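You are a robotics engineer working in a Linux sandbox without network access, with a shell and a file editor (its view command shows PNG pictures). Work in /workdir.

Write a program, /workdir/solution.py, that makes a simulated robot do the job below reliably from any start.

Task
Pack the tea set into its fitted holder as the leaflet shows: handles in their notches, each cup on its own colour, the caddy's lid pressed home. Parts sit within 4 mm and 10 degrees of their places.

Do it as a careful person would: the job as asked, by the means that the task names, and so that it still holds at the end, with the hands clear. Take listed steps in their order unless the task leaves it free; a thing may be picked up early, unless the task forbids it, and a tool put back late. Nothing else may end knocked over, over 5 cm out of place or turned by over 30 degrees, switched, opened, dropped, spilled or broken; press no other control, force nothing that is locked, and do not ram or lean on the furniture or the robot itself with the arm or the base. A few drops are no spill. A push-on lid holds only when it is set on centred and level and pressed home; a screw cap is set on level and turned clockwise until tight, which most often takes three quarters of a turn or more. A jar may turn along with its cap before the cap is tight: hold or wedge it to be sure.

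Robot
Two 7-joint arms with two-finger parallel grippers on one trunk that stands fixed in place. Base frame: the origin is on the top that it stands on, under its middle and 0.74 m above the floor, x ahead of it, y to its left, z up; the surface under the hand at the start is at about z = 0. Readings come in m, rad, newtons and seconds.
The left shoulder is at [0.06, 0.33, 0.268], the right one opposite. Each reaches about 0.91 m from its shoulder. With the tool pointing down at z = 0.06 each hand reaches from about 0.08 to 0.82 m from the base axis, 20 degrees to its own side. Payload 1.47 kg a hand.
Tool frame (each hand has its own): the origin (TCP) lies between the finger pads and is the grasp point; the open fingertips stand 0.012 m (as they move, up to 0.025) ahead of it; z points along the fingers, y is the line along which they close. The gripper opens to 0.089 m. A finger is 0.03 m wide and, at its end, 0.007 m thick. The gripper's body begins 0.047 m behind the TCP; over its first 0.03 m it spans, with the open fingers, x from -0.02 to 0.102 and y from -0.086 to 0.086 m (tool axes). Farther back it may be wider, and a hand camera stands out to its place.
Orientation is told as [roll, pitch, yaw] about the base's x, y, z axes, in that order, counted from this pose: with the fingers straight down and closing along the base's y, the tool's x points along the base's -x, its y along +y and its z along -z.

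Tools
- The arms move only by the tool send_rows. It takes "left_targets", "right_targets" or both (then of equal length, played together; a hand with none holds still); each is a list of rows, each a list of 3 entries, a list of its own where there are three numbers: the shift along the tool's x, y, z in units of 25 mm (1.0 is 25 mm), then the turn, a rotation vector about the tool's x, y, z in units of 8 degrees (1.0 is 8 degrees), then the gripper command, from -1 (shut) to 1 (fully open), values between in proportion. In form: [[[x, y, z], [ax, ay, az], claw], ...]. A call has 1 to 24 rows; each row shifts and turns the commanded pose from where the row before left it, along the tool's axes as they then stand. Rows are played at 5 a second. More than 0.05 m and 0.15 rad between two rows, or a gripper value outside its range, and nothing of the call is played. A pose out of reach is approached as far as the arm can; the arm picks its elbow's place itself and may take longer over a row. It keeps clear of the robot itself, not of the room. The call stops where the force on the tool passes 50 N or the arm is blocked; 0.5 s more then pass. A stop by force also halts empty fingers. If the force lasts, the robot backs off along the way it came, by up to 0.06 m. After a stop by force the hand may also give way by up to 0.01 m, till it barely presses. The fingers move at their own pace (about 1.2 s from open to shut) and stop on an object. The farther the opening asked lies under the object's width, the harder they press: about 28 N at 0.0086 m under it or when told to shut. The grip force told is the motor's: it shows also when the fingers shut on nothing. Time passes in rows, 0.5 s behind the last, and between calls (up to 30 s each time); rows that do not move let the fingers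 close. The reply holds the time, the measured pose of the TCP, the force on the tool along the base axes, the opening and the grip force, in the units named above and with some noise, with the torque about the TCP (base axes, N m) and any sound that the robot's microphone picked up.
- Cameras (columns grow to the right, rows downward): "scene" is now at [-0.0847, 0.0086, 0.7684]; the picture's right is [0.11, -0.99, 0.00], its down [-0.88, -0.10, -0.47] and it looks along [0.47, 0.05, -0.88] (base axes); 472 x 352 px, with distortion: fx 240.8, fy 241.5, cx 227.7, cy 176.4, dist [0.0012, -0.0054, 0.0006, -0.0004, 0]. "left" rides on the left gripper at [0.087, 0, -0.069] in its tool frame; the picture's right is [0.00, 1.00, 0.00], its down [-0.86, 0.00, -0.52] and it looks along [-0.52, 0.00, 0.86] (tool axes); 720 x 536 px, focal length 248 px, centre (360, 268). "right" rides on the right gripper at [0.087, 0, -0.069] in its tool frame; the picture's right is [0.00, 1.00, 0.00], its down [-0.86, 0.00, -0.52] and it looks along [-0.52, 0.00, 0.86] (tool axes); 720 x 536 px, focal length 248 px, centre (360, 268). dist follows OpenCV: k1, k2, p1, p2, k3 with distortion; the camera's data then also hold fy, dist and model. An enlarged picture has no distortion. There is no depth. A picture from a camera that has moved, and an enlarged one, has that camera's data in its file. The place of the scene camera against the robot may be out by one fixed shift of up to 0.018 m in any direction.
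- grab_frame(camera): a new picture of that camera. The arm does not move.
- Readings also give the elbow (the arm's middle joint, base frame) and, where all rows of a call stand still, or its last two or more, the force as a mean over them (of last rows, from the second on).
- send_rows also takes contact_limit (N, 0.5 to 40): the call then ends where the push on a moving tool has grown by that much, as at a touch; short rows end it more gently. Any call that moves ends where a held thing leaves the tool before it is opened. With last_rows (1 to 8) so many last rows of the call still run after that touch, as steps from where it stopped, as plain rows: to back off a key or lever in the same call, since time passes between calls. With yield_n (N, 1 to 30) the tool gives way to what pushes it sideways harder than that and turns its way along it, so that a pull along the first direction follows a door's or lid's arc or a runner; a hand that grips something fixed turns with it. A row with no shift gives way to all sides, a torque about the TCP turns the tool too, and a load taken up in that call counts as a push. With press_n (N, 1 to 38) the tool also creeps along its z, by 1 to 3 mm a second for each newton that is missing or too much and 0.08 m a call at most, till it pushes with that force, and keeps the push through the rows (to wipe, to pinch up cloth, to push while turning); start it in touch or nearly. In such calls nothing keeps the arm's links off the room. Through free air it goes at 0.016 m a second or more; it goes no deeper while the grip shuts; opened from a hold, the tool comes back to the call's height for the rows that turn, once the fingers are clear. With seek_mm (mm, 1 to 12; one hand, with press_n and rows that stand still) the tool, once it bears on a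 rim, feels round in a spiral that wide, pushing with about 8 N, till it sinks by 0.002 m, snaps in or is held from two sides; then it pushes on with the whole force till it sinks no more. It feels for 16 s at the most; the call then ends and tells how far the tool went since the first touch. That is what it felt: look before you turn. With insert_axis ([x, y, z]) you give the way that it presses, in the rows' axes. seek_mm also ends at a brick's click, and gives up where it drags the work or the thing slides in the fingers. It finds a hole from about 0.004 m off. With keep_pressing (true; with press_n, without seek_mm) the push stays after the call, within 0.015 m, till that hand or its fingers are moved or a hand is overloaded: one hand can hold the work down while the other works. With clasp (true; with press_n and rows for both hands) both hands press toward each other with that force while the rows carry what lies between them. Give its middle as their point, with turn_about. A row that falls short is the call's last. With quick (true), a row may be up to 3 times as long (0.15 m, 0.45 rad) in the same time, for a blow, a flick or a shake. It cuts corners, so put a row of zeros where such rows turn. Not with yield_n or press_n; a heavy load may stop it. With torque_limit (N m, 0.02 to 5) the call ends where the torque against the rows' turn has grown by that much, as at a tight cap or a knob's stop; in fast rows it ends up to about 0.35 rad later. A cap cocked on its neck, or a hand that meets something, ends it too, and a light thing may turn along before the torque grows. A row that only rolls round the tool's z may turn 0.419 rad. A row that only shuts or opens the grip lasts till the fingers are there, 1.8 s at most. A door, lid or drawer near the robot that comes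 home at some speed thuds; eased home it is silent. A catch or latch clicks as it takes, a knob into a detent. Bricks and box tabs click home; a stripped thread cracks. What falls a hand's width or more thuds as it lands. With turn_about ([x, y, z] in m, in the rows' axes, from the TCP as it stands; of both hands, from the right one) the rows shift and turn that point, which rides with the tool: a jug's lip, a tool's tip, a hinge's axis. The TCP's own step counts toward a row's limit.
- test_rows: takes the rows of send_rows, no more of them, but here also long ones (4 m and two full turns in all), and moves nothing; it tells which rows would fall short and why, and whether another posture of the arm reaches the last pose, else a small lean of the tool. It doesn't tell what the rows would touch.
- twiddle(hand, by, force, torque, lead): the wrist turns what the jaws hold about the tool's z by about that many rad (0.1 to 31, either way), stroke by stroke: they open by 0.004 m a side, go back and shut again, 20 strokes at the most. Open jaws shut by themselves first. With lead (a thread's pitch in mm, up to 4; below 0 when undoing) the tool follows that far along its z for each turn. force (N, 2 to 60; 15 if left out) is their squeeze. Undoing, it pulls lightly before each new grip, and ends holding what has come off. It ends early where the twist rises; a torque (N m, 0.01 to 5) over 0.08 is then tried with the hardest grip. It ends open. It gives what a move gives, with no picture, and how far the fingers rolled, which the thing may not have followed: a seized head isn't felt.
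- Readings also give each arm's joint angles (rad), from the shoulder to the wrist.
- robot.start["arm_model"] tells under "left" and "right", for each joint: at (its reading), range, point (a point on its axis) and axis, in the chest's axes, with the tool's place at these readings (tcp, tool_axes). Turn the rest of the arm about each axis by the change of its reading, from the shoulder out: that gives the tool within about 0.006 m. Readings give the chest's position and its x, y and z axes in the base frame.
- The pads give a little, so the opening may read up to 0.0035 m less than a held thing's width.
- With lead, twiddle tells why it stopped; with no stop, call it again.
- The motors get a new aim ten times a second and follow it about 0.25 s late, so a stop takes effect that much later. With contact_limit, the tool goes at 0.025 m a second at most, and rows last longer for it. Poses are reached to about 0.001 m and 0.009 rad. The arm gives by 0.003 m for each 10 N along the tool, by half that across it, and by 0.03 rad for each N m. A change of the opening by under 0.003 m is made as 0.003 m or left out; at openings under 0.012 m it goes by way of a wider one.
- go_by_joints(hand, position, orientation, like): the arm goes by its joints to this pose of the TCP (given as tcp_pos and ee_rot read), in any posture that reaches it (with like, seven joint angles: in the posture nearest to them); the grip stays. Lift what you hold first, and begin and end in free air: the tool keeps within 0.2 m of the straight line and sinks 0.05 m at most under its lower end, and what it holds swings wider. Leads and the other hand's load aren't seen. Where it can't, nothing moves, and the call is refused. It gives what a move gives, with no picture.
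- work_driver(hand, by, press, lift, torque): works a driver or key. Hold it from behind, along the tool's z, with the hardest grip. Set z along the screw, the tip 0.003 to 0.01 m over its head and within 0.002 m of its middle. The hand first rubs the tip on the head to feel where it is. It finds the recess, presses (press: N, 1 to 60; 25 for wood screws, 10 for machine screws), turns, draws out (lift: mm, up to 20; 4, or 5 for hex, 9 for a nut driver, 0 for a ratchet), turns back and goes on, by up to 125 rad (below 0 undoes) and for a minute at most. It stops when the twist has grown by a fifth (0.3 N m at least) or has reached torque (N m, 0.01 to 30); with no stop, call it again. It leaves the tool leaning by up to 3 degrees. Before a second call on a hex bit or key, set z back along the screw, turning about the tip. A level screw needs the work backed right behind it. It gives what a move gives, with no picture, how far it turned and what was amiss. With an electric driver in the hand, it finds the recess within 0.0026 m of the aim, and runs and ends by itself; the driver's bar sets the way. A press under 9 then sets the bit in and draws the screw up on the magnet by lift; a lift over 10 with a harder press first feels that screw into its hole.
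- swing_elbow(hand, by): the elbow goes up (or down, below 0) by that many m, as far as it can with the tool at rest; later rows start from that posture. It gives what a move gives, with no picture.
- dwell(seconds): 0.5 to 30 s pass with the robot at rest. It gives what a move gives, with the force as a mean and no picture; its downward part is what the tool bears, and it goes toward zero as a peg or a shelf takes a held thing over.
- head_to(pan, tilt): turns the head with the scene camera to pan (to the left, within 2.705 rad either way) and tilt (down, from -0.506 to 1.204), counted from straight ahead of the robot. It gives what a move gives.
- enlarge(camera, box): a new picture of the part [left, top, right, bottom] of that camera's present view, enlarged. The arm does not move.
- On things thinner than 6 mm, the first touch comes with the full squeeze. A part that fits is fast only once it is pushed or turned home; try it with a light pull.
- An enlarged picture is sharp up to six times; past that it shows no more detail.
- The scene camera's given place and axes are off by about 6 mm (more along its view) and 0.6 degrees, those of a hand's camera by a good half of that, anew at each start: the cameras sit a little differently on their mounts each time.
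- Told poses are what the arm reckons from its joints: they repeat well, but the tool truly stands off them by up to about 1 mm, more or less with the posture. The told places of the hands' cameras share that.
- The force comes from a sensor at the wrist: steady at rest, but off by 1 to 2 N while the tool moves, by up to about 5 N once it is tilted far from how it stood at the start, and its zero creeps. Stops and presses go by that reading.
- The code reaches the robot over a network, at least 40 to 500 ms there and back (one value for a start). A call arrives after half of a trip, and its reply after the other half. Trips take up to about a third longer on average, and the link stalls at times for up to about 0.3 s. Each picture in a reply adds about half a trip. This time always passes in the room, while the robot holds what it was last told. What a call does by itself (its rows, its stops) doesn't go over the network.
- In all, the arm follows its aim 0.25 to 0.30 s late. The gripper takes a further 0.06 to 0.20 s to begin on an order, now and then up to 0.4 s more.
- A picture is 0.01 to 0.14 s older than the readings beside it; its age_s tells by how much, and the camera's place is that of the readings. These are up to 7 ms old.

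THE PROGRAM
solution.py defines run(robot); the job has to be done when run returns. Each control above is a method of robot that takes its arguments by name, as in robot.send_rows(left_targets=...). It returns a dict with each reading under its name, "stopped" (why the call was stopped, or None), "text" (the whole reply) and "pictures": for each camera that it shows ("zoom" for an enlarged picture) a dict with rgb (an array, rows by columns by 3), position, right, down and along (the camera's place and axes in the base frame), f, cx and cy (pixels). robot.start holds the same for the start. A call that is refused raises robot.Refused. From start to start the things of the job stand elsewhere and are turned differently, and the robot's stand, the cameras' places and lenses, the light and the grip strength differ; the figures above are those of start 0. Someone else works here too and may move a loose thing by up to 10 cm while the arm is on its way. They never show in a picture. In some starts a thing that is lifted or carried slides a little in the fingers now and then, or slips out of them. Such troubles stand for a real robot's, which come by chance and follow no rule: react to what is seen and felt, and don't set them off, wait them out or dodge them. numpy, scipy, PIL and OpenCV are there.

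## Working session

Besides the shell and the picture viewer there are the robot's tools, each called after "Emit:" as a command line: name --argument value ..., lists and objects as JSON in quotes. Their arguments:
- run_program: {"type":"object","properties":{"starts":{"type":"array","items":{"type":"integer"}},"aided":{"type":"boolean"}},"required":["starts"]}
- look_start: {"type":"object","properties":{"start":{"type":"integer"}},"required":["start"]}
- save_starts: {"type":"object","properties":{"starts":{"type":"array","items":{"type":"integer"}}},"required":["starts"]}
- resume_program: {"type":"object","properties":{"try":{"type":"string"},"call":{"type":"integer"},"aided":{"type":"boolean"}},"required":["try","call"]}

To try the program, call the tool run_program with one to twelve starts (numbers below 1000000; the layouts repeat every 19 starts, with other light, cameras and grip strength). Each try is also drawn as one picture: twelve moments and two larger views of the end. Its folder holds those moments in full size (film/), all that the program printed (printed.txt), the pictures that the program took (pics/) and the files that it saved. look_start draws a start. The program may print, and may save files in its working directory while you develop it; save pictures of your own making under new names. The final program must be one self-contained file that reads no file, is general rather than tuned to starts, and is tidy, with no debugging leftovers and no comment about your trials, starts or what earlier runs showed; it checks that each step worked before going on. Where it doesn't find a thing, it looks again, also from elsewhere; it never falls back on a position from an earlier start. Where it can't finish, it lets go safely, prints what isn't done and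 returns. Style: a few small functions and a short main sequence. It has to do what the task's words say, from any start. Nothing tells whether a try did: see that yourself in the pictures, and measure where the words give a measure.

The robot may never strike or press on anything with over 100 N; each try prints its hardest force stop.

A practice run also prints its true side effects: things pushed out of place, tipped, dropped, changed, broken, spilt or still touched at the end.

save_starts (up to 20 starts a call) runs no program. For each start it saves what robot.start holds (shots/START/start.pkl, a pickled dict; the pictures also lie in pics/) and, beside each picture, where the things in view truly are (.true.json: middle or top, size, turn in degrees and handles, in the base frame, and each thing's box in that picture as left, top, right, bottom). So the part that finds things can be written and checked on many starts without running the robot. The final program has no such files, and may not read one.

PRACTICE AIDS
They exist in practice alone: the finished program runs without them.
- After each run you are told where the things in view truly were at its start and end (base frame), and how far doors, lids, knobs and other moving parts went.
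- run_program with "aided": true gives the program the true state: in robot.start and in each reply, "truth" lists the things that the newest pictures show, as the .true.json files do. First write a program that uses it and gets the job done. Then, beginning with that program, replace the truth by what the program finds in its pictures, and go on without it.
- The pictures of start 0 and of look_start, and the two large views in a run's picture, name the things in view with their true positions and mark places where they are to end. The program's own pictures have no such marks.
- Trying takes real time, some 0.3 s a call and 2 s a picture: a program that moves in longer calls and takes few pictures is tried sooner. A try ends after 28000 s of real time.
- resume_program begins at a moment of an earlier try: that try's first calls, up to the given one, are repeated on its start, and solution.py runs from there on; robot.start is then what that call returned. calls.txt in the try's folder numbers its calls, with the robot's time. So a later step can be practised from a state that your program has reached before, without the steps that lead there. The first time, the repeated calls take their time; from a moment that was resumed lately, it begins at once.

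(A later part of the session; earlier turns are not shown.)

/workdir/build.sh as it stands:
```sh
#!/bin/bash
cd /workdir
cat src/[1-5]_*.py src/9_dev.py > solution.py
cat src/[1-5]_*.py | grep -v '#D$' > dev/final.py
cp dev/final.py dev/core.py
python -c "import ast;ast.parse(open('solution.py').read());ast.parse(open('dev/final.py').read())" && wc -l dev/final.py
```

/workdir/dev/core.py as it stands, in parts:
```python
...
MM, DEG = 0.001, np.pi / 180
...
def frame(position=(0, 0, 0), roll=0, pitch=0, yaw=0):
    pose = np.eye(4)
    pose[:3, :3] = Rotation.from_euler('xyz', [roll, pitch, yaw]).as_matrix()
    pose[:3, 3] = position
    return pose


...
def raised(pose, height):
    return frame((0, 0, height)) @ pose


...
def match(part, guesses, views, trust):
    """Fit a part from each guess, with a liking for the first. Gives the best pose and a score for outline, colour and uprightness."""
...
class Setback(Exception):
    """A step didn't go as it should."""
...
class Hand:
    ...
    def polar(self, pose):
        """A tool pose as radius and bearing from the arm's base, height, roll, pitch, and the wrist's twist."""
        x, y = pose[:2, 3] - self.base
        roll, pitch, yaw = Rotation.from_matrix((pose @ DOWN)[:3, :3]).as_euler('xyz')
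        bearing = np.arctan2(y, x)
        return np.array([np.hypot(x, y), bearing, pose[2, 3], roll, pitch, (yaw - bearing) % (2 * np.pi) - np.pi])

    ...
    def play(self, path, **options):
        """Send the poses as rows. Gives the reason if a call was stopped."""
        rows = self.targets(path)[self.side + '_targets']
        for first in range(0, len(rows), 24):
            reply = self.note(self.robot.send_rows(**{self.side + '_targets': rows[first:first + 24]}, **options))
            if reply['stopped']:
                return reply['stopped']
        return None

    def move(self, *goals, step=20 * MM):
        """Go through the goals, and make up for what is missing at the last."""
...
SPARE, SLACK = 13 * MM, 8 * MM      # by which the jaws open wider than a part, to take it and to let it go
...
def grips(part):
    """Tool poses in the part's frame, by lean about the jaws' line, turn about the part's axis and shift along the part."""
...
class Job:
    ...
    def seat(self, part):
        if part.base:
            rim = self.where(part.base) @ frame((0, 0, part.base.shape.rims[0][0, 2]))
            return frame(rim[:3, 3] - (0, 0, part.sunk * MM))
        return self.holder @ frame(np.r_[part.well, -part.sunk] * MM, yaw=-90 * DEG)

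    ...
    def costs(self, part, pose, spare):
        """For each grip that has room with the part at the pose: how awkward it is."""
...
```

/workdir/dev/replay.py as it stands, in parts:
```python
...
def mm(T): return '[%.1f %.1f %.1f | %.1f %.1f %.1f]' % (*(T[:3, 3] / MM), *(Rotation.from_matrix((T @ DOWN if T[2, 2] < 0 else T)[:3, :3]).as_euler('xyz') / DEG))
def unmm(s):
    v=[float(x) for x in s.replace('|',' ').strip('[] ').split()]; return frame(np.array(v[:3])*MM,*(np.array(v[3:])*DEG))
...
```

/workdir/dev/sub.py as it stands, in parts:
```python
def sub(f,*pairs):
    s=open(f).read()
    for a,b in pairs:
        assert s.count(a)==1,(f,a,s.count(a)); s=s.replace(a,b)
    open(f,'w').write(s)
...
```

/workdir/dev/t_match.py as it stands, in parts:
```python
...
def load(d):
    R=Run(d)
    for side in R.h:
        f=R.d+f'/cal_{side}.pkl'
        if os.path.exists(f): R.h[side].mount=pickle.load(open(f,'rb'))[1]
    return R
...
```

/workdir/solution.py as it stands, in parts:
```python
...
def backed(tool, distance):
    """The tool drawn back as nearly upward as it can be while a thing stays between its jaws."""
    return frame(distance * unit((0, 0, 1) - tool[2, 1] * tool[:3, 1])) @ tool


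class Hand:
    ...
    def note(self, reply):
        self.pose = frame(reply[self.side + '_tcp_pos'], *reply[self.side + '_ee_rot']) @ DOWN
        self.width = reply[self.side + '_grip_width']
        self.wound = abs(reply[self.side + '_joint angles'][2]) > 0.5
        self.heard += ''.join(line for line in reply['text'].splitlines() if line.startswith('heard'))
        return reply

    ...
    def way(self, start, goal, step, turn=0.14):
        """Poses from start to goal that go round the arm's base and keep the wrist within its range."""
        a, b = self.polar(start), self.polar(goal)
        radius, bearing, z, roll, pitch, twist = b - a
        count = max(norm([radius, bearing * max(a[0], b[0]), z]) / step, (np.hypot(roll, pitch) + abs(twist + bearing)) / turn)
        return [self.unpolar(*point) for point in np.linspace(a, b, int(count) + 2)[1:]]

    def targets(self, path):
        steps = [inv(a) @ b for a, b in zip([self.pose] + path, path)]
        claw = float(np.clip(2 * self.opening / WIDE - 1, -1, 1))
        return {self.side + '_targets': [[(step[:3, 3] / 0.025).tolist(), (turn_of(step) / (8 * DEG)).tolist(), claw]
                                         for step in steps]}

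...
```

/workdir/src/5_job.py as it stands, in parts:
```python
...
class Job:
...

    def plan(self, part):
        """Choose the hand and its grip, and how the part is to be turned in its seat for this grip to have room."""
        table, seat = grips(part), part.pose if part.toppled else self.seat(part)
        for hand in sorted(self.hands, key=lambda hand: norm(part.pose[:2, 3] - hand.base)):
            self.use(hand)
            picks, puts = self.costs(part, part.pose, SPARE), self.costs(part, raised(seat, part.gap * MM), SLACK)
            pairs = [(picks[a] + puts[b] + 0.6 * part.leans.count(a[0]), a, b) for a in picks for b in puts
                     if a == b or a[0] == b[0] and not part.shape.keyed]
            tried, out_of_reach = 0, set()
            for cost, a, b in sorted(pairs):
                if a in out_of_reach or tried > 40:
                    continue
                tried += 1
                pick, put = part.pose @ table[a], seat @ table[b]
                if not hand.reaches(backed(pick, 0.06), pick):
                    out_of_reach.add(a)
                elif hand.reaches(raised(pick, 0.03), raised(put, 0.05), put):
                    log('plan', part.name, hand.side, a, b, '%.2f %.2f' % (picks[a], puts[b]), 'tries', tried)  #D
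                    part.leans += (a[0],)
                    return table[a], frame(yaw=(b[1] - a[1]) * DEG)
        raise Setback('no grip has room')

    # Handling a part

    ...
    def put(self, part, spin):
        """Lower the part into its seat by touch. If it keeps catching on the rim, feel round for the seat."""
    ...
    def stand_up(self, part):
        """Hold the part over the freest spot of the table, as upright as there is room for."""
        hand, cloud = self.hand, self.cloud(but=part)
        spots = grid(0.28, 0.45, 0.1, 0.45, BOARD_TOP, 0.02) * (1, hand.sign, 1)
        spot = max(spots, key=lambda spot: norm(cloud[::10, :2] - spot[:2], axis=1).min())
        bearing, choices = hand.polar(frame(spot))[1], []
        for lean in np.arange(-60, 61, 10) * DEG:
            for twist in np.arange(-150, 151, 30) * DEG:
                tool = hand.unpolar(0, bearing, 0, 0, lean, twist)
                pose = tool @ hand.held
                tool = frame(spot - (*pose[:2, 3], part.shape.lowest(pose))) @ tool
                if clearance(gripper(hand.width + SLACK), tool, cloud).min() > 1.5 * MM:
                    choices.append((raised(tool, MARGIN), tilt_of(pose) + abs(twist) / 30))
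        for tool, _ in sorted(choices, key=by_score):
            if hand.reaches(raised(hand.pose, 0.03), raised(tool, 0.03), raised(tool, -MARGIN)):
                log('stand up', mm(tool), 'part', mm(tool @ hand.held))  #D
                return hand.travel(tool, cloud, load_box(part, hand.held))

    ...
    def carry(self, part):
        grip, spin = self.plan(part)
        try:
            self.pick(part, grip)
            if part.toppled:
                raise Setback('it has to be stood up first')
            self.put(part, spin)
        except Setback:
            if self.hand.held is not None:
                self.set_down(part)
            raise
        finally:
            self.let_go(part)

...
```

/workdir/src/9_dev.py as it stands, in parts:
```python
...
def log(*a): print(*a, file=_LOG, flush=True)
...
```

```bash
cd /workdir; ./H 021_start60 1 75; grep -c . runs/021_start60/calls.txt; grep -n test_rows runs/021_start60/calls.txt | sed -n 1,30p | cut -c1-200; cat dev/t_grips.py
```

```text
25:holder right [320.0 79.1 34.0 | -0.0 -0.0 -0.0] mount [4.2 -1.4 -6.4 | -0.3 -0.0 -0.1] 0.56
51:holder left [320.8 79.7 34.0 | -0.0 -0.0 0.2] mount [0.1 -3.3 -1.4 | 0.1 -0.0 -0.3] 0.56
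52:found teapot [425.6 300.1 6.2 | -0.4 0.2 110.0] 0.49
53:found pitcher [193.3 280.1 5.5 | -11.9 10.3 130.1] 0.65
54:found infuser [379.5 406.9 6.5 | -2.2 1.3 -0.0] 0.61
55:found sieve [177.8 389.1 0.5 | -1.3 -0.8 0.0] 0.44
56:found teapot lid [361.0 484.7 4.1 | -18.4 -0.1 -0.8] 0.48
57:found caddy [465.9 -136.4 6.8 | 0.0 0.0 0.3] 0.72
58:found caddy lid [443.9 -286.6 6.5 | 0.3 -0.3 -0.0] 0.74
59:found white cup [347.3 -248.7 6.6 | -0.0 -0.9 0.1] 0.81
60:found green cup [226.8 -102.3 7.2 | -0.8 -4.4 -1.4] 0.64
61:found blue cup [77.1 -207.6 0.1 | -0.6 -0.4 0.0] 0.71
62:found yellow cup [384.7 -116.5 6.4 | 0.2 0.1 0.0] 0.77
63:found tongs [446.0 144.0 6.9 | 3.1 -0.2 99.4] 0.70
64:leaflet [530.3 96.2 -0.0 | -0.0 0.0 1.0] 0.5390836793917587
69:plan teapot left (0, 165, 0) (0, 165, 0) 0.21 0.83 tries 1
72:close teapot [425.8 300.6 6.3 | -0.6 -0.2 110.2] moved [0.4 -0.3 0.1 | -0.2 -0.4 0.1] 0.47
78:held teapot [-0.1 -0.1 41.5 | -0.4 -0.2 165.1] slid [0.1 -0.2 -0.1 | 0.6 -0.1 0.0] 0.48
82:held teapot [0.2 -0.1 41.3 | -0.3 -0.0 165.1] slid [0.3 -0.1 0.3 | -0.2 0.2 0.1] 0.62
83:refit [320.9 79.9 34.2 | -0.0 -0.0 0.3] 0.56
84:hover [320.9 79.9 34.2 | -0.0 -0.0 0.3] off [1.5 -0.0 -0.5 | -0.2 0.2 0.1]
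87:lowered teapot [-0.6 -0.0 0.4 | -0.0 -0.1 -0.2]
91:check teapot [-0.4 -0.0 0.0 | -0.0 -0.0 -0.1] 0.68
100:SETBACK pitcher no grip has room
125:found pitcher [193.3 279.9 5.6 | -11.8 10.4 130.1] 0.69
134:SETBACK pitcher no grip has room
154:refit [319.8 79.0 34.0 | -0.0 -0.0 -0.0] 0.62
175:refit [320.6 79.8 34.0 | -0.0 -0.0 0.2] 0.64
176:found pitcher [193.3 280.3 5.5 | -11.9 10.0 130.2] 0.63
177:found infuser [379.5 407.1 6.5 | -1.9 1.3 -0.0] 0.65
178:found sieve [177.8 389.0 0.7 | -1.5 -0.8 0.0] 0.52
179:found teapot lid [361.0 485.0 3.9 | -18.2 -0.4 -1.0] 0.48
180:found caddy [466.0 -136.5 6.4 | -0.1 0.2 -0.0] 0.74
181:found caddy lid [443.5 -286.4 6.7 | 0.4 0.3 -0.0] 0.71
182:found white cup [347.0 -248.6 6.6 | 0.1 -0.5 -0.0] 0.80
183:found green cup [224.9 -102.1 6.3 | -0.6 -1.6 0.1] 0.66
184:found blue cup [76.4 -207.1 -0.0 | 0.0 -0.4 -0.0] 0.71
185:found yellow cup [385.0 -116.7 6.3 | 0.0 -0.2 -0.0] 0.77
186:found tongs [446.1 144.0 6.9 | 3.1 0.1 99.3] 0.69
203:found pitcher [193.4 279.8 5.6 | -11.8 10.5 130.2] 0.68
212:SETBACK pitcher no grip has room
235:found pitcher [193.5 280.0 5.5 | -11.9 10.4 129.8] 0.67
244:SETBACK pitcher no grip has room
269:found pitcher [193.3 280.0 5.6 | -11.8 10.4 130.0] 0.68
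278:SETBACK pitcher no grip has room
298:refit [319.9 79.1 33.8 | -0.0 -0.0 0.0] 0.60
318:refit [320.5 79.8 33.9 | -0.0 -0.0 0.2] 0.61
319:found pitcher [193.3 280.2 5.5 | -11.9 10.2 130.1] 0.63
320:found infuser [379.4 407.1 6.5 | -1.9 1.4 -0.0] 0.61
321:found sieve [177.7 389.3 0.5 | -1.1 -0.7 0.0] 0.45
322:found teapot lid [361.0 484.8 4.1 | -18.5 -0.4 -0.8] 0.48
323:found caddy [466.0 -136.4 6.3 | -0.0 0.0 -0.0] 0.72
324:found caddy lid [443.8 -286.6 6.4 | 0.6 -0.1 -0.0] 0.74
325:found white cup [347.3 -248.7 6.6 | -0.1 -0.9 0.1] 0.81
326:found green cup [225.5 -102.3 6.2 | -1.0 -2.5 0.2] 0.70
327:found blue cup [77.3 -208.2 0.2 | -1.6 -0.6 0.0] 0.72
328:found yellow cup [384.7 -116.5 6.4 | 0.2 0.1 0.0] 0.77
329:found tongs [445.9 144.1 6.8 | 3.3 0.0 99.4] 0.70
350:found pitcher [193.5 280.0 5.6 | -11.9 10.5 129.9] 0.68
359:SETBACK pitcher no grip has room
384:found pitcher [193.5 279.9 5.5 | -11.9 10.4 129.9] 0.68
393:SETBACK pitcher no grip has room
418:found pitcher [193.4 279.9 5.6 | -11.9 10.4 130.2] 0.68
427:SETBACK pitcher no grip has room
432:plan infuser left (0, 225, 0) (0, 120, 0) 0.01 0.00 tries 1
435:close infuser [380.1 407.7 6.1 | -0.3 0.1 0.0] moved [0.7 0.7 -0.3 | 1.6 -1.3 -0.0] 0.80
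441:held infuser [0.5 -0.1 50.6 | -0.0 0.3 -135.0] slid [1.3 -0.5 0.3 | 0.1 0.3 0.0] 0.76
444:held infuser [0.6 -0.3 51.0 | -0.6 0.3 -135.0] slid [-0.0 0.2 -0.4 | 0.6 0.1 -0.0] 0.62
445:refit [320.7 79.7 33.6 | -0.0 -0.0 0.2] 0.71
446:hover [320.7 79.7 33.6 | -0.0 -0.0 0.2] off [1.1 0.0 -0.1 | 0.6 0.0 0.1]
449:lowered infuser [-0.4 0.0 5.2 | -0.0 0.1 -0.2]
453:check infuser [0.3 0.2 0.0 | 0.0 -0.0 -0.0] 0.62
454:plan teapot lid left (0, -90, 0) (0, 150, 0) 0.65 0.65 tries 1
457:close teapot lid [361.1 485.4 4.6 | -19.2 -0.2 -0.8] moved [0.0 0.5 0.6 | -0.6 0.2 -0.0] 0.41
463:held teapot lid [0.1 0.2 43.3 | 0.5 -0.4 -90.2] slid [0.7 -0.1 0.1 | -0.4 -0.2 0.0] 0.49
968
54:54 200.6 s test_rows
55:55 201.1 s test_rows
75:75 244.1 s test_rows
76:76 244.5 s test_rows
77:77 245.0 s test_rows
78:78 245.4 s test_rows
79:79 245.9 s test_rows
80:80 246.4 s test_rows
81:81 246.8 s test_rows
82:82 247.3 s test_rows
83:83 247.8 s test_rows
84:84 248.2 s test_rows
85:85 248.7 s test_rows
90:90 254.8 s test_rows
91:91 255.3 s test_rows
92:92 255.8 s test_rows
93:93 256.2 s test_rows
94:94 256.7 s test_rows
95:95 257.2 s test_rows
96:96 257.6 s test_rows
97:97 258.1 s test_rows
98:98 258.5 s test_rows
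99:99 259.0 s test_rows
100:100 259.5 s test_rows
101:101 259.9 s test_rows
102:102 260.4 s test_rows
103:103 260.8 s test_rows
104:104 261.3 s test_rows
105:105 261.7 s test_rows
106:106 262.1 s test_rows
import sys,glob,re
for name in sys.argv[1:]:
  for f in sorted(glob.glob('runs/0[12]*/log.txt')):
    L=open(f).read().split('\n')
    for i,l in enumerate(L):
        if re.match(f'plan {name} (left|right)',l):
            blk=[]
            for m in L[i+1:i+30]:
                if m.startswith(('plan','lowered')): break
                blk.append(m)
                if m.startswith('SETBACK'): break
            h=[k for k,m in enumerate(blk) if m.startswith('held')]
            if not h: continue
            rows=[m for m in blk[:h[0]] if m.startswith('   rows')]; after=[m for m in blk[h[0]:] if m.startswith('   rows')]
            W=lambda m:re.search(r' w ([\d.]+)',m)[1]; T=lambda m:float(re.search(r'(?:None|one) ([\d.]+)',m)[1]) if re.search(r'(?:None|one) ([\d.]+)',m) else 0
            print(f[5:16],l[5:].split(')')[0][-18:],'w',W(rows[-2]),W(rows[-1]),W(after[0]) if after else '','dt %.1f'%(T(rows[-2])-T(rows[-3])),re.search(r'slid \[([^|]*)',blk[h[0]])[1] if 'slid' in blk[h[0]] else '','LEFT' if any('left the tool' in m for m in blk) else '')
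```

```bash
cd /workdir; cat dev/replay.py; sed -n 70,112p runs/021_start60/calls.txt | cut -c1-120 | tr '\n' ';'; ls dev
```

```text
import sys,pickle,types,glob,json; sys.path.insert(0,'dev')
from core import *; from show import *
from PIL import Image
NAMES={'teapot':'clay teapot','pitcher':'white pitcher','infuser':'deep infuser','sieve':'shallow sieve','teapot lid':'clay teapot lid','caddy':'red tea caddy','caddy lid':'gold caddy lid','tongs':'bamboo tongs',**{c+' cup':f'small {c} cup' for c in CUP_TINTS}}
PARTS={p.name:p for p in tea_set()}
def middle(part,pose):
    P=np.vstack(part.shape.solids); return apply(pose,(P.max(0)+P.min(0))/2)
def mm(T): return '[%.1f %.1f %.1f | %.1f %.1f %.1f]' % (*(T[:3, 3] / MM), *(Rotation.from_matrix((T @ DOWN if T[2, 2] < 0 else T)[:3, :3]).as_euler('xyz') / DEG))
def unmm(s):
    v=[float(x) for x in s.replace('|',' ').strip('[] ').split()]; return frame(np.array(v[:3])*MM,*(np.array(v[3:])*DEG))
class Run:
    def __init__(s,d):
        s.d=glob.glob('runs/'+d+'*')[0]; s.V={v['n']:v for v in pickle.load(open(s.d+'/views.pkl','rb'))}; s.h={}; s.files=dict(zip(s.V,sorted(glob.glob(s.d+'/pics/*_zoom.png'),key=lambda f:int(f.split('/')[-1].split('_')[0]))))
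        for side in ('left','right'):
            s.h[side]=types.SimpleNamespace(side=side,mount=[v['mount'] for v in s.V.values() if v['side']==side][-1],board_tint=0)
        for side,h in s.h.items():
            vs=[s.view(n) for n,v in s.V.items() if v['side']==side][:6]
            H=unmm([l for l in open(s.d+'/log.txt') if l.startswith('holder '+side)][0].split('[')[1].split(']')[0]); h.holder=s.holder=H
            h.board_tint=np.median(gather(vs,lambda v:v.tint,apply(H,along(rectangle(-110,110,-180,180,-28),5*MM)[0])),0)
    def view(s,n):
        v=s.V[n]; pic=dict(v['pic'],rgb=np.array(Image.open(s.files[n]).convert('RGB')))
        w=View(pic,s.h[v['side']],[apply(v['pose'],f) for f in fingers(v['width'])]); w.rgb=pic['rgb']/255; w.tool=v['pose']; w.truth={t['name']:t for t in v['truth'] or []}; return w
def full(v,items=()):
    im=(v.rgb*255*(.75+.25*v.clear[...,None])).astype(np.uint8)
    for sh,p,col in items:
        for u in v.pixels(outline(sh,p,v,3*MM)[0]): cv2.circle(im,(int(u[0]*16),int(u[1]*16)),16,col,-1,cv2.LINE_AA,4)
    return im
70 233.8 s enlarge;71 235.7 s send_rows;72 240.7 s send_rows;73 241.9 s send_rows;74 243.3 s go_by_joints;75 244.1 s test_rows;76 244.5 s test_rows;77 245.0 s test_rows;78 245.4 s test_rows;79 245.9 s test_rows;80 246.4 s test_rows;81 246.8 s test_rows;82 247.3 s test_rows;83 247.8 s test_rows;84 248.2 s test_rows;85 248.7 s test_rows;86 249.8 s send_rows;87 251.6 s send_rows;88 252.8 s send_rows;89 254.0 s go_by_joints;90 254.8 s test_rows;91 255.3 s test_rows;92 255.8 s test_rows;93 256.2 s test_rows;94 256.7 s test_rows;95 257.2 s test_rows;96 257.6 s test_rows;97 258.1 s test_rows;98 258.5 s test_rows;99 259.0 s test_rows;100 259.5 s test_rows;101 259.9 s test_rows;102 260.4 s test_rows;103 260.8 s test_rows;104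 261.3 s test_rows;105 261.7 s test_rows;106 262.1 s test_rows;107 262.6 s test_rows;108 263.1 s test_rows;109 263.5 s test_rows;110 264.0 s test_rows;111 264.4 s test_rows;112 264.9 s test_rows;base.py
calib0.py
core.py
final.py
geo.py
hook_topple.py
mont.py
mount14.pkl
mounts.pkl
near.py
outl.py
refine.py
replay.py
shape.py
shape2.py
shape3.py
shape4.py
show.py
slides.py
sub.py
survey_script.py
t_caddy.py
t_calib.py
t_found.py
t_grips.py
t_holder.py
t_lying.py
t_match.py
t_near.py
t_parts.py
t_show.py
t_sits.py
track.py
vis0.py
```

```bash
cd /workdir; grep -n -B8 -A3 SETBACK runs/021_start62/log.txt | cut -c1-220;  grep -n -B8 -A3 SETBACK runs/021_start63/log.txt | cut -c1-220
```

```text
292-plan white cup right (0, 195, 0) (0, -75, 0) 0.00 0.54 tries 1
293-   rows right 13 {} [362.7 -292.5 112.6 | 0.1 0.4 -164.9] off [-0.2 -0.9 -0.6 | -0.1 -0.1 -0.1] w 53.9 [-0.1 -0.1  0. ] None 476.1 
294-   pic 225 right
295-close white cup [363.4 -293.1 6.0 | -0.1 -0.1 0.0] moved [-0.2 0.2 -0.1 | -0.2 0.5 0.0] 0.76
296-   rows right 2 {} [362.9 -293.1 96.8 | 0.1 0.4 -164.9] off [-0.5 0.1 0.0 | 0.0 0.4 -0.1] w 53.9 [0.  0.  0.1] None 477.5 
297-   rows right 12 {'contact_limit': 5} [363.2 -292.8 52.3 | 0.0 -0.1 -164.9] off [-0.1 -0.2 -0.5 | 0.2 -0.2 -0.1] w 53.9 [0.1 0.  0.1] None 480.6 
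298-   rows right 2 {} [363.1 -292.8 52.3 | 0.0 0.0 -164.9] off [-0.1 -0.0 0.0 | -0.0 0.1 0.0] w 0.0 [0.  0.  0.1] None 482.5 
299-   rows right 6 {} [363.1 -293.3 102.2 | 0.0 0.0 -164.9] off [-0.1 0.5 0.1 | 0.0 0.0 0.0] w 0.0 [ 0.2  0.  -0.2] None 484.4 
300:SETBACK white cup the grip missed it
301-   rows right 4 {} [362.8 -292.8 199.8 | 0.0 0.0 -165.0] off [-0.2 -0.6 0.2 | 0.0 0.0 0.1] w 0.0 [0.2 0.  0. ] None 485.8 
302-   rows right 11 {} [320.4 -480.4 330.5 | 0.3 0.0 -180.0] off [0.4 0.4 -0.5 | -0.3 0.0 -0.0] w 88.9 [ 0.4  0.  -0.2] None 489.9 
303-   rows right 1 {} [320.5 -480.4 330.3 | -0.2 -0.1 180.0] off [0.1 0.0 0.2 | 0.2 -0.1 0.1] w 88.9 [0.1 0.1 0. ] None 490.8 
217-plan caddy lid right (0, 180, 0) (0, 240, 0) 2.30 0.00 tries 1
218-   rows right 16 {} [519.9 -323.1 92.6 | -0.1 -10.8 179.9] off [-0.5 -1.7 0.5 | -0.0 -0.3 -0.0] w 59.5 [ 0.3 -0.2  0.1] None 371.2 
219-   pic 169 right
220-close caddy lid [514.2 -325.5 2.9 | -0.3 10.1 -0.2] moved [-0.7 -1.0 -1.3 | -0.4 -0.3 -0.1] 0.73
221-   rows right 2 {} [519.2 -325.7 76.7 | -0.1 -10.3 179.9] off [-0.1 0.5 0.3 | 0.3 -0.2 -0.1] w 59.5 [ 0.7 -0.3  0.2] None 372.6 
222-   rows right 12 {'contact_limit': 5} [519.9 -325.9 31.6 | 0.5 -9.8 179.8] off [0.6 0.5 0.3 | -0.3 0.3 0.0] w 59.5 [ 0.6 -0.6  0. ] None 375.6 
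223-   rows right 2 {} [519.7 -325.9 31.5 | 0.5 -9.8 179.8] off [-0.2 -0.0 0.1 | -0.0 0.0 -0.0] w 0.0 [ 0.4 -0.7  0.1] None 377.7 
224-   rows right 6 {} [520.1 -326.0 82.0 | 0.4 -9.8 179.8] off [0.3 0.1 -0.6 | 0.1 0.0 0.0] w 0.0 [ 0.4 -0.2  0. ] None 379.5 
225:SETBACK caddy lid the grip missed it
226-   rows right 4 {} [519.1 -325.6 199.8 | 0.3 0.2 179.9] off [-1.0 -0.4 0.2 | -0.3 0.2 -0.1] w 0.0 [ 0.3 -0.1 -0.1] None 380.9 
227-   rows right 14 {} [320.6 -480.5 329.4 | -0.2 -0.1 -180.0] off [0.6 0.5 0.6 | 0.2 -0.1 -0.0] w 88.9 [ 0.2 -0.3  0.3] None 385.6 
228-   rows right 1 {} [320.7 -480.3 330.5 | -0.2 -0.1 -180.0] off [0.1 -0.2 -0.5 | 0.2 -0.1 0.0] w 88.9 [ 0.2 -0.5  0.5] None 386.5 
```

```bash
cd /workdir; cat > dev/t_plan.py <<'EOF'
import sys,re; sys.path.insert(0,'dev')
from replay import *
import core
def job_from(run, upto):
    st=pickle.load(open(sorted(glob.glob('shots/*/start.pkl'))[0],'rb'))
    rob=types.SimpleNamespace(start=st)
    job=Job(rob); P={p.name:p for p in job.parts}
    for l in open(glob.glob('runs/'+run+'*')[0]+'/log.txt').read().split('\n')[:upto]:
        m=re.match(r'(found|holder|leaflet|check) ?(.*?) ?(\[.*?\])',l)
        if not m: continue
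        T=unmm(m[3])
        if m[1]=='holder': job.holder=T
        elif m[1]=='leaflet': job.leaflet=T
        elif m[1]=='found': P[m[2]].pose=T
        else: p=P[m[2]]; p.pose,p.packed=inv(job.holder)@job.seat(p),True
    return job,P
if __name__=='__main__':
    job,P=job_from(sys.argv[1],int(sys.argv[2])); part=P[sys.argv[3]]
    for hand in job.hands:
        job.hand=hand
        picks,puts=job.costs(part,part.pose,SPARE),job.costs(part,raised(job.seat(part),part.gap*MM),SLACK)
        print(hand.side,len(picks),len(puts))
        t=grips(part)
        for a in sorted(picks,key=picks.get):
            tool=part.pose@t[a]
            print('  ',a,'%.2f'%picks[a],'put %.2f'%puts[a] if a in puts else '-', mm(tool),'twist %.0f wrist %.3f'%(hand.polar(tool)[5]/DEG,hand.polar(tool@frame((0,0,-.2)))[0]))
EOF
python dev/t_plan.py 021_start60 99 pitcher | head -70
```

```text
left 19 70
   (-45, 30, 0) 2.39 - [185.7 278.3 53.0 | -5.7 -30.0 164.7] twist 7 wrist 0.237
   (-45, 15, 0) 2.39 - [185.0 276.9 52.8 | -10.1 -31.4 152.5] twist -5 wrist 0.239
   (45, 165, 0) 2.88 put 2.14 [182.8 274.9 52.2 | 17.6 36.6 -52.3] twist 152 wrist 0.232
   (-30, 15, 0) 2.98 - [183.3 277.9 53.7 | -9.0 -16.6 149.8] twist -7 wrist 0.190
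   (45, 150, 0) 3.01 put 2.65 [181.5 274.5 51.8 | 20.3 40.0 -65.0] twist 140 wrist 0.223
   (-45, 45, 0) 3.06 - [185.9 279.8 53.1 | -1.1 -29.3 176.9] twist 19 wrist 0.231
   (-30, 30, 0) 3.38 - [183.8 278.8 53.8 | -5.1 -15.0 163.2] twist 6 wrist 0.188
   (-30, -15, 0) 3.42 - [181.8 276.5 53.3 | -15.2 -22.2 122.9] twist -33 wrist 0.185
   (-30, 0, 0) 3.43 - [182.6 277.1 53.5 | -12.4 -19.1 136.4] twist -20 wrist 0.189
   (45, 135, 0) 3.47 put 4.22 [180.0 274.4 51.4 | 22.0 43.9 -78.3] twist 127 wrist 0.210
   (-45, -45, 0) 3.83 put 4.58 [180.0 274.4 51.4 | -22.0 -43.9 101.7] twist -53 wrist 0.210
   (30, 165, 0) 3.85 put 1.48 [181.8 276.5 53.3 | 15.2 22.2 -57.1] twist 147 wrist 0.185
   (30, 180, 0) 4.22 put 1.78 [182.6 277.1 53.5 | 12.4 19.1 -43.6] twist 160 wrist 0.189
   (-30, -30, 0) 4.29 put 2.65 [180.8 276.1 53.0 | -17.1 -25.8 109.2] twist -47 wrist 0.178
   (-45, 0, 0) 4.29 - [184.1 275.8 52.6 | -14.1 -33.7 140.2] twist -16 wrist 0.238
   (30, 150, 0) 4.47 put 2.02 [180.8 276.1 53.0 | 17.1 25.8 -70.8] twist 133 wrist 0.178
   (-30, 45, 0) 4.57 - [184.0 279.9 53.9 | -1.0 -14.3 176.6] twist 19 wrist 0.182
   (-30, -45, 0) 5.79 put 3.97 [179.8 276.1 52.7 | -18.1 -29.7 95.3] twist -60 wrist 0.167
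   (30, 135, 0) 5.82 put 3.67 [179.8 276.1 52.7 | 18.1 29.7 -84.7] twist 120 wrist 0.167
right 80 69
   (0, 195, 0) 0.20 put 0.51 [179.7 280.2 53.8 | 8.8 -13.0 -34.8] twist 66 wrist 0.614
   (0, 165, 0) 0.25 put 1.19 [179.7 280.2 53.8 | 14.1 -6.9 -64.7] twist 36 wrist 0.614
   (0, 210, 0) 0.54 put 0.67 [179.7 280.2 53.8 | 5.1 -14.8 -19.5] twist 82 wrist 0.614
   (0, 180, 0) 0.55 put 1.12 [179.7 280.2 53.8 | 11.9 -10.3 -49.9] twist 51 wrist 0.614
   (0, 150, 0) 0.63 - [179.7 280.2 53.8 | 15.4 -3.1 -79.2] twist 22 wrist 0.614
   (-15, 195, 0) 0.69 put 1.20 [178.1 281.3 53.1 | 9.7 -27.8 -37.4] twist 64 wrist 0.641
   (15, 195, 0) 0.70 put 1.21 [181.5 279.0 54.0 | 8.6 1.8 -32.6] twist 69 wrist 0.591
   (15, 165, 0) 0.76 put 1.88 [180.7 278.2 53.8 | 14.1 7.6 -61.0] twist 40 wrist 0.569
   (-15, 165, 0) 0.77 put 1.88 [178.9 282.1 53.3 | 15.1 -21.4 -68.6] twist 32 wrist 0.660
   (0, 225, 0) 0.91 put 1.41 [179.7 280.2 53.8 | 1.0 -15.7 -4.0] twist 97 wrist 0.614
   (0, 15, 0) 0.97 put 0.51 [179.7 280.2 53.8 | -8.8 13.0 145.2] twist -114 wrist 0.614
   (0, 135, 0) 1.00 - [179.7 280.2 53.8 | 15.7 1.0 -93.7] twist 7 wrist 0.614
   (-15, 210, 0) 1.03 put 1.38 [177.9 280.8 53.0 | 5.7 -29.8 -21.0] twist 80 wrist 0.628
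   (-15, 180, 0) 1.05 put 1.81 [178.5 281.7 53.2 | 12.9 -25.0 -53.3] twist 48 wrist 0.652
   (15, 210, 0) 1.05 put 1.40 [181.7 279.5 54.1 | 5.0 0.1 -18.2] twist 83 wrist 0.604
   (15, 180, 0) 1.05 put 1.82 [181.1 278.6 53.9 | 11.7 4.4 -46.8] twist 54 wrist 0.579
   (0, 30, 0) 1.07 put 0.84 [179.7 280.2 53.8 | -5.1 14.8 160.5] twist -98 wrist 0.614
   (15, 150, 0) 1.13 - [180.2 278.1 53.7 | 15.7 11.4 -75.2] twist 26 wrist 0.563
   (-15, 150, 0) 1.15 - [179.4 282.2 53.5 | 16.1 -17.5 -83.4] twist 18 wrist 0.666
   (0, 45, 0) 1.18 put 1.69 [179.7 280.2 53.8 | -1.0 15.7 176.0] twist -83 wrist 0.614
   (30, 195, 0) 1.21 put 1.95 [183.3 277.9 53.7 | 9.0 16.6 -30.2] twist 71 wrist 0.574
   (-30, 195, 0) 1.22 put 1.94 [176.7 282.4 51.9 | 11.7 -42.6 -40.8] twist 60 wrist 0.668
   (30, 165, 0) 1.28 put 2.63 [181.8 276.5 53.3 | 15.2 22.2 -57.1] twist 44 wrist 0.530
   (-30, 165, 0) 1.33 put 2.62 [178.3 283.8 52.3 | 17.4 -35.8 -73.3] twist 28 wrist 0.704
   (-15, 225, 0) 1.38 put 1.82 [177.8 280.3 53.0 | 1.1 -30.7 -4.3] twist 97 wrist 0.614
   (-15, 15, 0) 1.44 put 1.20 [181.5 279.0 54.0 | -8.6 -1.8 147.4] twist -111 wrist 0.591
   (-15, 135, 0) 1.46 - [179.9 282.3 53.6 | 16.1 -13.5 -97.8] twist 3 wrist 0.668
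   (15, 15, 0) 1.50 put 1.20 [178.1 281.3 53.1 | -9.7 27.8 142.6] twist -116 wrist 0.641
   (30, 210, 0) 1.55 put 2.25 [183.8 278.8 53.8 | 5.1 15.0 -16.8] twist 85 wrist 0.601
   (30, 180, 0) 1.56 put 2.57 [182.6 277.1 53.5 | 12.4 19.1 -43.6] twist 58 wrist 0.550
   (-15, 30, 0) 1.56 put 1.57 [181.7 279.5 54.1 | -5.0 -0.1 161.8] twist -97 wrist 0.604
   (0, -15, 0) 1.57 put 0.49 [179.7 280.2 53.8 | -14.1 6.9 115.3] twist -144 wrist 0.614
   (0, 0, 0) 1.58 put 0.84 [179.7 280.2 53.8 | -11.9 10.3 130.1] twist -129 wrist 0.614
   (-30, 180, 0) 1.58 put 2.55 [177.4 283.2 52.0 | 15.2 -39.5 -57.6] twist 43 wrist 0.689
   (15, 30, 0) 1.58 put 1.55 [177.9 280.8 53.0 | -5.7 29.8 159.0] twist -100 wrist 0.628
   (15, 45, 0) 1.65 put 2.10 [177.8 280.3 53.0 | -1.1 30.7 175.7] twist -83 wrist 0.614
   (-30, 210, 0) 1.67 put 2.21 [176.3 281.5 51.7 | 7.0 -44.7 -23.1] twist 78 wrist 0.644
   (30, 150, 0) 1.70 - [180.8 276.1 53.0 | 17.1 25.8 -70.8] twist 31 wrist 0.517
   (45, 195, 0) 1.72 put 2.62 [185.0 276.9 52.8 | 10.1 31.4 -27.5] twist 74 wrist 0.565
   (-30, 150, 0) 1.74 - [179.3 284.2 52.6 | 18.2 -31.8 -88.2] twist 13 wrist 0.714
   (45, 165, 0) 1.85 put 3.29 [182.8 274.9 52.2 | 17.6 36.6 -52.3] twist 49 wrist 0.500
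   (15, 225, 0) 1.86 put 2.80 [181.8 280.0 54.1 | 1.0 -0.7 -3.7] twist 98 wrist 0.618
   (-30, 15, 0) 1.92 - [183.3 277.9 53.7 | -9.0 -16.6 149.8] twist -109 wrist 0.574
   (15, 135, 0) 1.92 - [179.7 278.0 53.5 | 16.3 15.4 -89.5] twist 12 wrist 0.560
   (-15, -15, 0) 1.99 put 1.19 [180.7 278.2 53.8 | -14.1 -7.6 119.0] twist -140 wrist 0.569
   (-15, 0, 0) 2.03 put 1.53 [181.1 278.6 53.9 | -11.7 -4.4 133.2] twist -126 wrist 0.579
   (-30, 30, 0) 2.05 put 2.48 [183.8 278.8 53.8 | -5.1 -15.0 163.2] twist -95 wrist 0.601
   (30, 15, 0) 2.05 put 1.95 [176.7 282.4 51.9 | -11.7 42.6 139.2] twist -120 wrist 0.668
   (45, 210, 0) 2.06 put 2.88 [185.7 278.3 53.0 | 5.7 30.0 -15.3] twist 86 wrist 0.603Exception ignored on flushing sys.stdout:
BrokenPipeError: [Errno 32] Broken pipe
```

```bash
cd /workdir; cat > dev/hook_reach.py <<'EOF'

def run(robot):
    job = Job.__new__(Job)
    import pickle
    st = pickle.load(open(sorted(__import__('glob').glob('/workdir/shots/*/start.pkl'))[0], 'rb')) if 'arm_model' not in robot.start else robot.start
    print(list(robot.start.keys()))
EOF
python - <<'EOF'
import pickle,glob
st=pickle.load(open(sorted(glob.glob('/workdir/shots/*/start.pkl'))[0],'rb'))
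print(st['arm_model']['left']['point'][0], st['arm_model']['right']['point'][0]); print(st['arm_model']['left']['range'])
EOF
cat dev/hook_topple.py | head -40
```

```text
[0.06, 0.33, 0.0] [0.06, -0.33, 0.0]
[[-3.05433, 3.05433], [-2.02458, 2.05949], [-3.05433, 3.05433], [-0.05236, 3.15905], [-3.05433, 3.05433], [-1.65806, 3.10669], [-3.05433, 3.05433]]

_put = Job.put; _done = set()
def put(self, part, spin):
    if part.name in _done or part.shape is TONGS: return _put(self, part, spin)
    _done.add(part.name); hand = self.hand; real = hand.held
    hand.held = nudged(real, np.r_[0, 0, 0, 0, -80 * DEG, 0], (0, 0, part.height * MM))
    self.stand_up(part); hand.held = real
    hand.feel(raised(hand.pose, 14 * MM - part.shape.lowest(hand.pose @ hand.held)))
    log('TOPPLE', part.name, mm(hand.pose @ real)); self.let_go(part)
    raise Setback('toppled on purpose')
Job.put = put
```

```bash
cd /workdir; cat > dev/hook_reach.py <<'EOF'

def run(robot):
    import pickle, glob, re
    st = pickle.load(open(sorted(glob.glob('/workdir/shots/*/start.pkl'))[0], 'rb'))
    class R:
        start = st; Refused = robot.Refused
        def __getattr__(s, n): return getattr(robot, n)
    job = Job(R())
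    r = robot.dwell(seconds=0.5)
    for h in job.hands: h.note(r)
    def unmm(s):
        v=[float(x) for x in s.replace('|',' ').strip('[] ').split()]; return frame(np.array(v[:3])*MM,*(np.array(v[3:])*DEG))
    job.holder = unmm('[320.9 79.9 34.2 | -0.0 -0.0 0.3]'); part = job.parts[1]; part.pose = unmm('[193.3 280.1 5.5 | -11.9 10.3 130.1]')
    t = grips(part)
    for hand in job.hands:
        job.hand = hand
        picks = job.costs(part, part.pose, SPARE)
        for a in sorted(picks, key=picks.get)[:19 if hand.side == 'left' else 8]:
            pick = part.pose @ t[a]; path = [hand.pose]
            for goal in (backed(pick, 0.06), pick): path += hand.way(path[-1], goal, 0.15, 0.8)
            text = robot.test_rows(**hand.targets(path[1:][:24]))['text']
            log(hand.side, a, len(path) - 1, text[:420].replace('\n', ' '))
EOF
cat solution.py dev/hook_reach.py > /tmp/s.py; cp /tmp/s.py solution.py
```

```text
(no output)
```

Emit:
resume_program --try "021_start60" --call 74

```text
start 60: the program ran to its end; ended at 257 s after 28 calls; force stops 0; side effects: none; picture: runs/022_start60/film.png
truly, at the start (base frame, m): clay teapot middle [0.425, 0.301, 0.032], turned 110.0 degrees; deep infuser middle [0.38, 0.408, 0.024], turned -170.0 degrees; clay teapot lid middle [0.361, 0.489, 0.018], turned -157.0 degrees; white pitcher middle [0.182, 0.284, 0.033], turned 130.0 degrees; shallow sieve middle [0.177, 0.39, 0.009], turned 126.0 degrees; small white cup middle [0.347, -0.248, 0.024], turned -11.0 degrees; small green cup middle [0.224, -0.101, 0.024], turned -80.0 degrees; small blue cup middle [0.077, -0.207, 0.018], turned -1.0 degrees; small yellow cup middle [0.385, -0.116, 0.024], turned -15.0 degrees; red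 tea caddy middle [0.466, -0.136, 0.034], turned 135.0 degrees; bamboo tongs middle [0.446, 0.144, 0.014], turned 99.0 degrees; gold caddy lid middle [0.444, -0.286, 0.014], turned -28.0 degrees; tea set leaflet middle [0.621, 0.093, 0.133], turned -89.0 degrees; fitted tea holder middle [0.32, 0.08, 0.02], turned -90.0 degrees; tea board middle [0.35, 0.08, 0.003], turned -90.0 degrees
truly, at the end (base frame, m): clay teapot middle [0.368, 0.161, 0.046], turned -90.0 degrees; deep infuser middle [0.38, 0.408, 0.024], turned -170.0 degrees; clay teapot lid middle [0.361, 0.489, 0.018], turned -157.0 degrees; white pitcher middle [0.182, 0.284, 0.033], turned 130.0 degrees; shallow sieve middle [0.177, 0.39, 0.009], turned 126.0 degrees; small white cup middle [0.347, -0.248, 0.024], turned -11.0 degrees; small green cup middle [0.224, -0.101, 0.024], turned -80.0 degrees; small blue cup middle [0.077, -0.207, 0.018], turned -1.0 degrees; small yellow cup middle [0.385, -0.116, 0.024], turned -15.0 degrees; red tea caddy middle [0.466, -0.136, 0.034], turned 135.0 degrees; bamboo tongs middle [0.446, 0.144, 0.014], turned 99.0 degrees; gold caddy lid middle [0.444, -0.286, 0.014], turned -28.0 degrees
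```

```bash
cd /workdir; ./build.sh; cut -c1-400 runs/022_start60/log.txt
```

```text
1057 dev/final.py
left (-45, 30, 0) 4 every row is in reach
left (-45, 15, 0) 4 every row is in reach
left (45, 165, 0) 5 every row is in reach
left (-30, 15, 0) 4 every row is in reach
left (45, 150, 0) 5 left hand would fall short: row 5 (row 5: the arm would meet the robot's body; short by 0.056 m and 0.0 rad; another posture of the arm reaches the last pose)
left (-45, 45, 0) 4 every row is in reach
left (-30, 30, 0) 4 every row is in reach
left (-30, -15, 0) 4 every row is in reach
left (-30, 0, 0) 4 every row is in reach
left (45, 135, 0) 5 left hand would fall short: row 3, 4, 5 (row 3: the arm would meet the robot's body; short by 0.017 m and 0.087 rad; no clear posture reaches the last pose from here; it does with the tool turned by [-0.07, 0.367, 0.367] rad about the base axes)
left (-45, -45, 0) 4 left hand would fall short: row 3, 4 (row 3: the arm would meet the robot's body; short by 0.016 m and 0.087 rad; no clear posture reaches the last pose from here; it does with the tool turned by [-0.07, 0.367, 0.367] rad about the base axes)
left (30, 165, 0) 5 left hand would fall short: row 4, 5 (row 4: the arm would meet the robot's body; short by 0.029 m and 0.192 rad; no clear posture reaches the last pose from here; it does with the tool turned by [-0.14, 0.209, 0.105] rad about the base axes)
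left (30, 180, 0) 5 left hand would fall short: row 4, 5 (row 4: the arm would meet the robot's body; short by 0.026 m and 0.192 rad; no clear posture reaches the last pose from here; it does with the tool turned by [0.0, 0.244, 0.105] rad about the base axes)
left (-30, -30, 0) 4 left hand would fall short: row 4 (row 4: the arm would meet the robot's body; short by 0.06 m and 0.0 rad; another posture of the arm reaches the last pose)
left (-45, 0, 0) 4 every row is in reach
left (30, 150, 0) 5 left hand would fall short: row 4, 5 (row 4: the arm would meet the robot's body; short by 0.058 m and 0.332 rad; no clear posture reaches the last pose from here; it does with the tool turned by [-0.07, 0.227, 0.122] rad about the base axes)
left (-30, 45, 0) 4 every row is in reach
left (-30, -45, 0) 4 left hand would fall short: row 3, 4 (row 3: the arm would meet the robot's body; short by 0.018 m and 0.087 rad; no clear posture reaches the last pose from here)
left (30, 135, 0) 4 left hand would fall short: row 3, 4 (row 3: the arm would meet the robot's body; short by 0.089 m and 0.454 rad; no clear posture reaches the last pose from here)
right (0, 195, 0) 10 right hand would fall short: row 9, 10 (row 9: the arm would meet the other arm; short by 0.069 m and 0.14 rad; no clear posture reaches the last pose from here)
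right (0, 165, 0) 10 right hand would fall short: row 9, 10 (row 9: the arm would meet the other arm; short by 0.086 m and 0.14 rad; no clear posture reaches the last pose from here; it does with the tool turned by [0.157, 0.489, 0.052] rad about the base axes)
right (0, 210, 0) 10 right hand would fall short: row 9, 10 (row 9: the arm would meet the other arm; short by 0.067 m and 0.157 rad; no clear posture reaches the last pose from here)
right (0, 180, 0) 10 right hand would fall short: row 9, 10 (row 9: the arm would meet the other arm; short by 0.073 m and 0.14 rad; no clear posture reaches the last pose from here)
right (0, 150, 0) 10 right hand would fall short: row 9, 10 (row 9: the arm would meet the other arm; short by 0.095 m and 0.14 rad; no clear posture reaches the last pose from here)
right (-15, 195, 0) 10 right hand would fall short: row 9, 10 (row 9: the arm would meet the other arm; short by 0.104 m and 0.227 rad; no clear posture reaches the last pose from here)
right (15, 195, 0) 10 right hand would fall short: row 9, 10 (row 9: the arm would meet the other arm; short by 0.039 m and 0.087 rad; no clear posture reaches the last pose from here; it does with the tool turned by [0.279, 0.436, 0.07] rad about the base axes)
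right (15, 165, 0) 10 right hand would fall short: row 9, 10 (row 9: the arm would meet the other arm; short by 0.053 m and 0.087 rad; no clear posture reaches the last pose from here; it does with the tool turned by [-0.244, 0.454, 0.07] rad about the base axes)
```

```bash
cd /workdir; ls shots | tr '\n' ' '; ls runs | tr '\n' ' '; python - <<'EOF'
import json,glob
for s in (3,22,41,60):
    for f in glob.glob(f'shots/{s}/pics/*scene.true.json')+glob.glob(f'shots/{s}/*scene.true.json'):
        d=json.load(open(f)); d=d if isinstance(d,list) else d.get('things',d)
        print(s,[(t['name'][-8:],[round(x,3) for x in t.get('middle',t.get('top'))]) for t in d][:8])
EOF
grep -h "found pitcher\|found sieve" runs/*start41/log.txt runs/*start22/log.txt | head; grep -h "plan pitcher" runs/*start41/log.txt runs/*start22/log.txt
```

```text
0 1 10 11 12 13 14 15 16 17 18 2 3 4 5 6 7 8 9 002_start1 003_start0 004_start14 005_start14 006_start0 007_start19 007_start20 007_start21 007_start22 007_start23 007_start24 007_start25 007_start26 007_start27 007_start28 007_start29 007_start30 008_start0 009_start19 010_start19 010_start20 011_start0 012_start38 012_start40 012_start41 012_start42 012_start43 012_start45 013_start41 014_start0 015_start44 015_start46 016_start44 017_start38 018_start47 018_start48 018_start49 018_start50 018_start51 018_start52 018_start53 018_start54 018_start55 018_start56 019_start48 019_start49 019_start50 019_start52 020_start54 020_start55 020_start56 020_start57 020_start58 021_start59 021_start60 021_start61 021_start62 021_start63 022_start60 found sieve [178.1 382.6 2.2 | 0.7 -0.9 -0.0] 0.31
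found sieve [177.3 384.0 1.7 | -0.5 -0.3 -0.0] 0.36
found sieve [177.7 384.0 2.4 | 1.7 -0.7 -0.0] 0.35Traceback (most recent call last):
  File "<stdin>", line 5, in <module>
TypeError: 'NoneType' object is not iterable
grep: runs/*start22/log.txt: No such file or directory
grep: runs/*start22/log.txt: No such file or directory
```

```bash
cd /workdir; ls shots/3 shots/3/pics; python - <<'EOF'
import json,glob
import numpy as np
for s in range(19):
    T={}
    for f in glob.glob(f'shots/{s}/**/*.true.json',recursive=True):
        d=json.load(open(f))
        if isinstance(d,dict): d=[v for v in d.values() if isinstance(v,list)][0]
        for t in d:
            p=t.get('middle') or t.get('top')
            if p: T[t['name']]=p
    near=[(n[-12:],round(min(np.hypot(p[0]-.06,p[1]-y) for y in (.33,-.33)),3)) for n,p in T.items()]
    print(s,[x for x in near if x[1]<0.17])
EOF
./H 012_start41 1 30;  ./H 013_start41 1 30
```

```text
shots/3:
pics
start.pkl

shots/3/pics:
000_left.json
000_left.png
000_left.true.json
000_right.json
000_right.png
000_right.true.json
000_scene.json
000_scene.png
000_scene.true.json
0 []
1 []
2 []
3 []
4 []
5 []
6 []
7 []
8 []
9 []
10 []
11 []
12 []
13 []
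14 []
15 []
16 []
17 []
18 []
23:holder right [319.7 79.6 34.0 | -0.0 0.0 -0.3] mount [7.6 -2.2 -1.7 | -0.1 -0.1 0.3] 0.54
47:holder left [316.1 78.7 34.0 | 0.0 -0.0 3.6] mount [-1.5 0.2 -2.3 | 0.2 2.3 -2.6] 0.52
48:found infuser [369.5 410.5 5.9 | -4.2 13.1 -0.0] 0.37
49:found sieve [178.1 382.6 2.2 | 0.7 -0.9 -0.0] 0.31
50:found teapot lid [353.8 487.3 6.5 | -19.5 -3.8 -0.2] 0.35
51:found caddy [465.8 -136.8 5.7 | -0.3 -0.4 -0.0] 0.62
52:found caddy lid [443.0 -286.8 6.3 | 0.2 0.2 -0.0] 0.70
53:found white cup [346.8 -248.4 6.3 | -0.0 -0.9 0.1] 0.79
54:found green cup [224.1 -101.2 5.0 | -0.8 -1.3 0.0] 0.61
55:found blue cup [78.1 -206.5 1.6 | -0.6 -1.4 0.0] 0.69
56:found yellow cup [384.6 -116.2 5.8 | 0.4 -0.2 -0.0] 0.74
57:found tongs [453.0 153.9 -1.1 | 1.1 -2.2 103.4] 0.47
58:leaflet [525.1 105.1 0.0 | -0.0 0.0 4.3] 0.45338345175834477
81:holder right [319.7 79.3 34.0 | -0.0 0.0 -0.3] mount [7.7 -2.5 -1.7 | -0.2 -0.1 0.3] 0.56
105:holder left [316.6 78.9 34.0 | 0.0 0.0 3.2] mount [-0.6 -0.4 -2.3 | 0.1 2.1 -2.3] 0.59
106:found infuser [370.8 410.4 5.7 | -3.9 11.1 0.0] 0.41
107:found sieve [177.3 384.0 1.7 | -0.5 -0.3 -0.0] 0.36
108:found teapot lid [353.2 483.7 9.2 | -13.2 -3.4 -0.1] 0.35
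109:found caddy [465.4 -137.0 6.2 | -0.1 -0.5 0.0] 0.63
110:found caddy lid [443.3 -286.8 6.1 | 0.8 -0.9 0.0] 0.70
111:found white cup [346.6 -248.5 6.4 | 0.1 -0.5 0.1] 0.77
112:found green cup [224.3 -101.2 5.5 | -0.4 -1.6 0.0] 0.66
113:found blue cup [75.9 -205.5 0.3 | 0.9 0.1 0.0] 0.69
114:found yellow cup [384.3 -116.9 6.1 | 0.0 -0.4 -0.0] 0.74
115:found tongs [450.6 152.3 2.0 | -0.7 0.4 98.7] 0.47
138:holder right [319.9 79.5 34.0 | 0.0 0.0 -0.2] mount [7.3 -2.5 -1.8 | -0.2 -0.1 0.3] 0.57
162:holder left [316.6 79.1 34.0 | 0.0 0.0 3.1] mount [-0.5 -0.2 -2.4 | 0.1 2.1 -2.2] 0.58
163:found infuser [379.5 423.2 9.2 | 24.4 -5.4 -1.6] 0.41
164:found sieve [177.7 384.0 2.4 | 1.7 -0.7 -0.0] 0.35
165:found teapot lid [353.7 484.0 8.4 | -13.7 -4.1 0.1] 0.35grep: runs/013_start41*/log.txt: No such file or directory
```

```bash
cd /workdir; cat dev/sub.py; python - <<'EOF'
import sys; sys.path.insert(0,'dev')
from sub import *
f='src/5_job.py'
sub(f,'''    def plan(self, part):
        """Choose the hand and its grip, and how the part is to be turned in its seat for this grip to have room."""
        table, seat = grips(part), part.pose if part.toppled else self.seat(part)
''','''    def plan(self, part, seat):
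        """Choose a hand. Gives its grip and the part's turn in the seat for which there is room, or else None."""
        table = grips(part)
''')
sub(f,'''        raise Setback('no grip has room')

    # Handling''','''        return None

    # Handling''')
sub(f,'''        grip, spin = self.plan(part)
        try:
            self.pick(part, grip)
            if part.toppled:
                raise Setback('it has to be stood up first')
            self.put(part, spin)
''','''        """Take the part to its seat or, if no one grip serves at both ends, to a better place on the table."""
        direct = not part.toppled and self.plan(part, self.seat(part))
        plan = direct or self.plan(part, part.pose)
        if not plan:
            raise Setback('no grip has room')
        grip, spin = plan
        try:
            self.pick(part, grip)
            if not direct:
                raise Setback('it has to be set down and gripped anew')
            self.put(part, spin)
''')
sub(f,"np.arange(-60, 61, 10) * DEG","np.arange(-60, 61, 5) * DEG")
EOF
./build.sh
```

```text
def sub(f,*pairs):
    s=open(f).read()
    for a,b in pairs:
        assert s.count(a)==1,(f,a,s.count(a)); s=s.replace(a,b)
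    open(f,'w').write(s)
def between(f,a,b,new):
    s=open(f).read(); i=s.index(a); j=s.index(b,i) if b else len(s); open(f,'w').write(s[:i]+new+s[j:])
1057 dev/final.pyTraceback (most recent call last):
  File "<stdin>", line 4, in <module>
  File "/workdir/dev/sub.py", line 3, in sub
    for a,b in pairs:
        ^^^
ValueError: too many values to unpack (expected 2)
```

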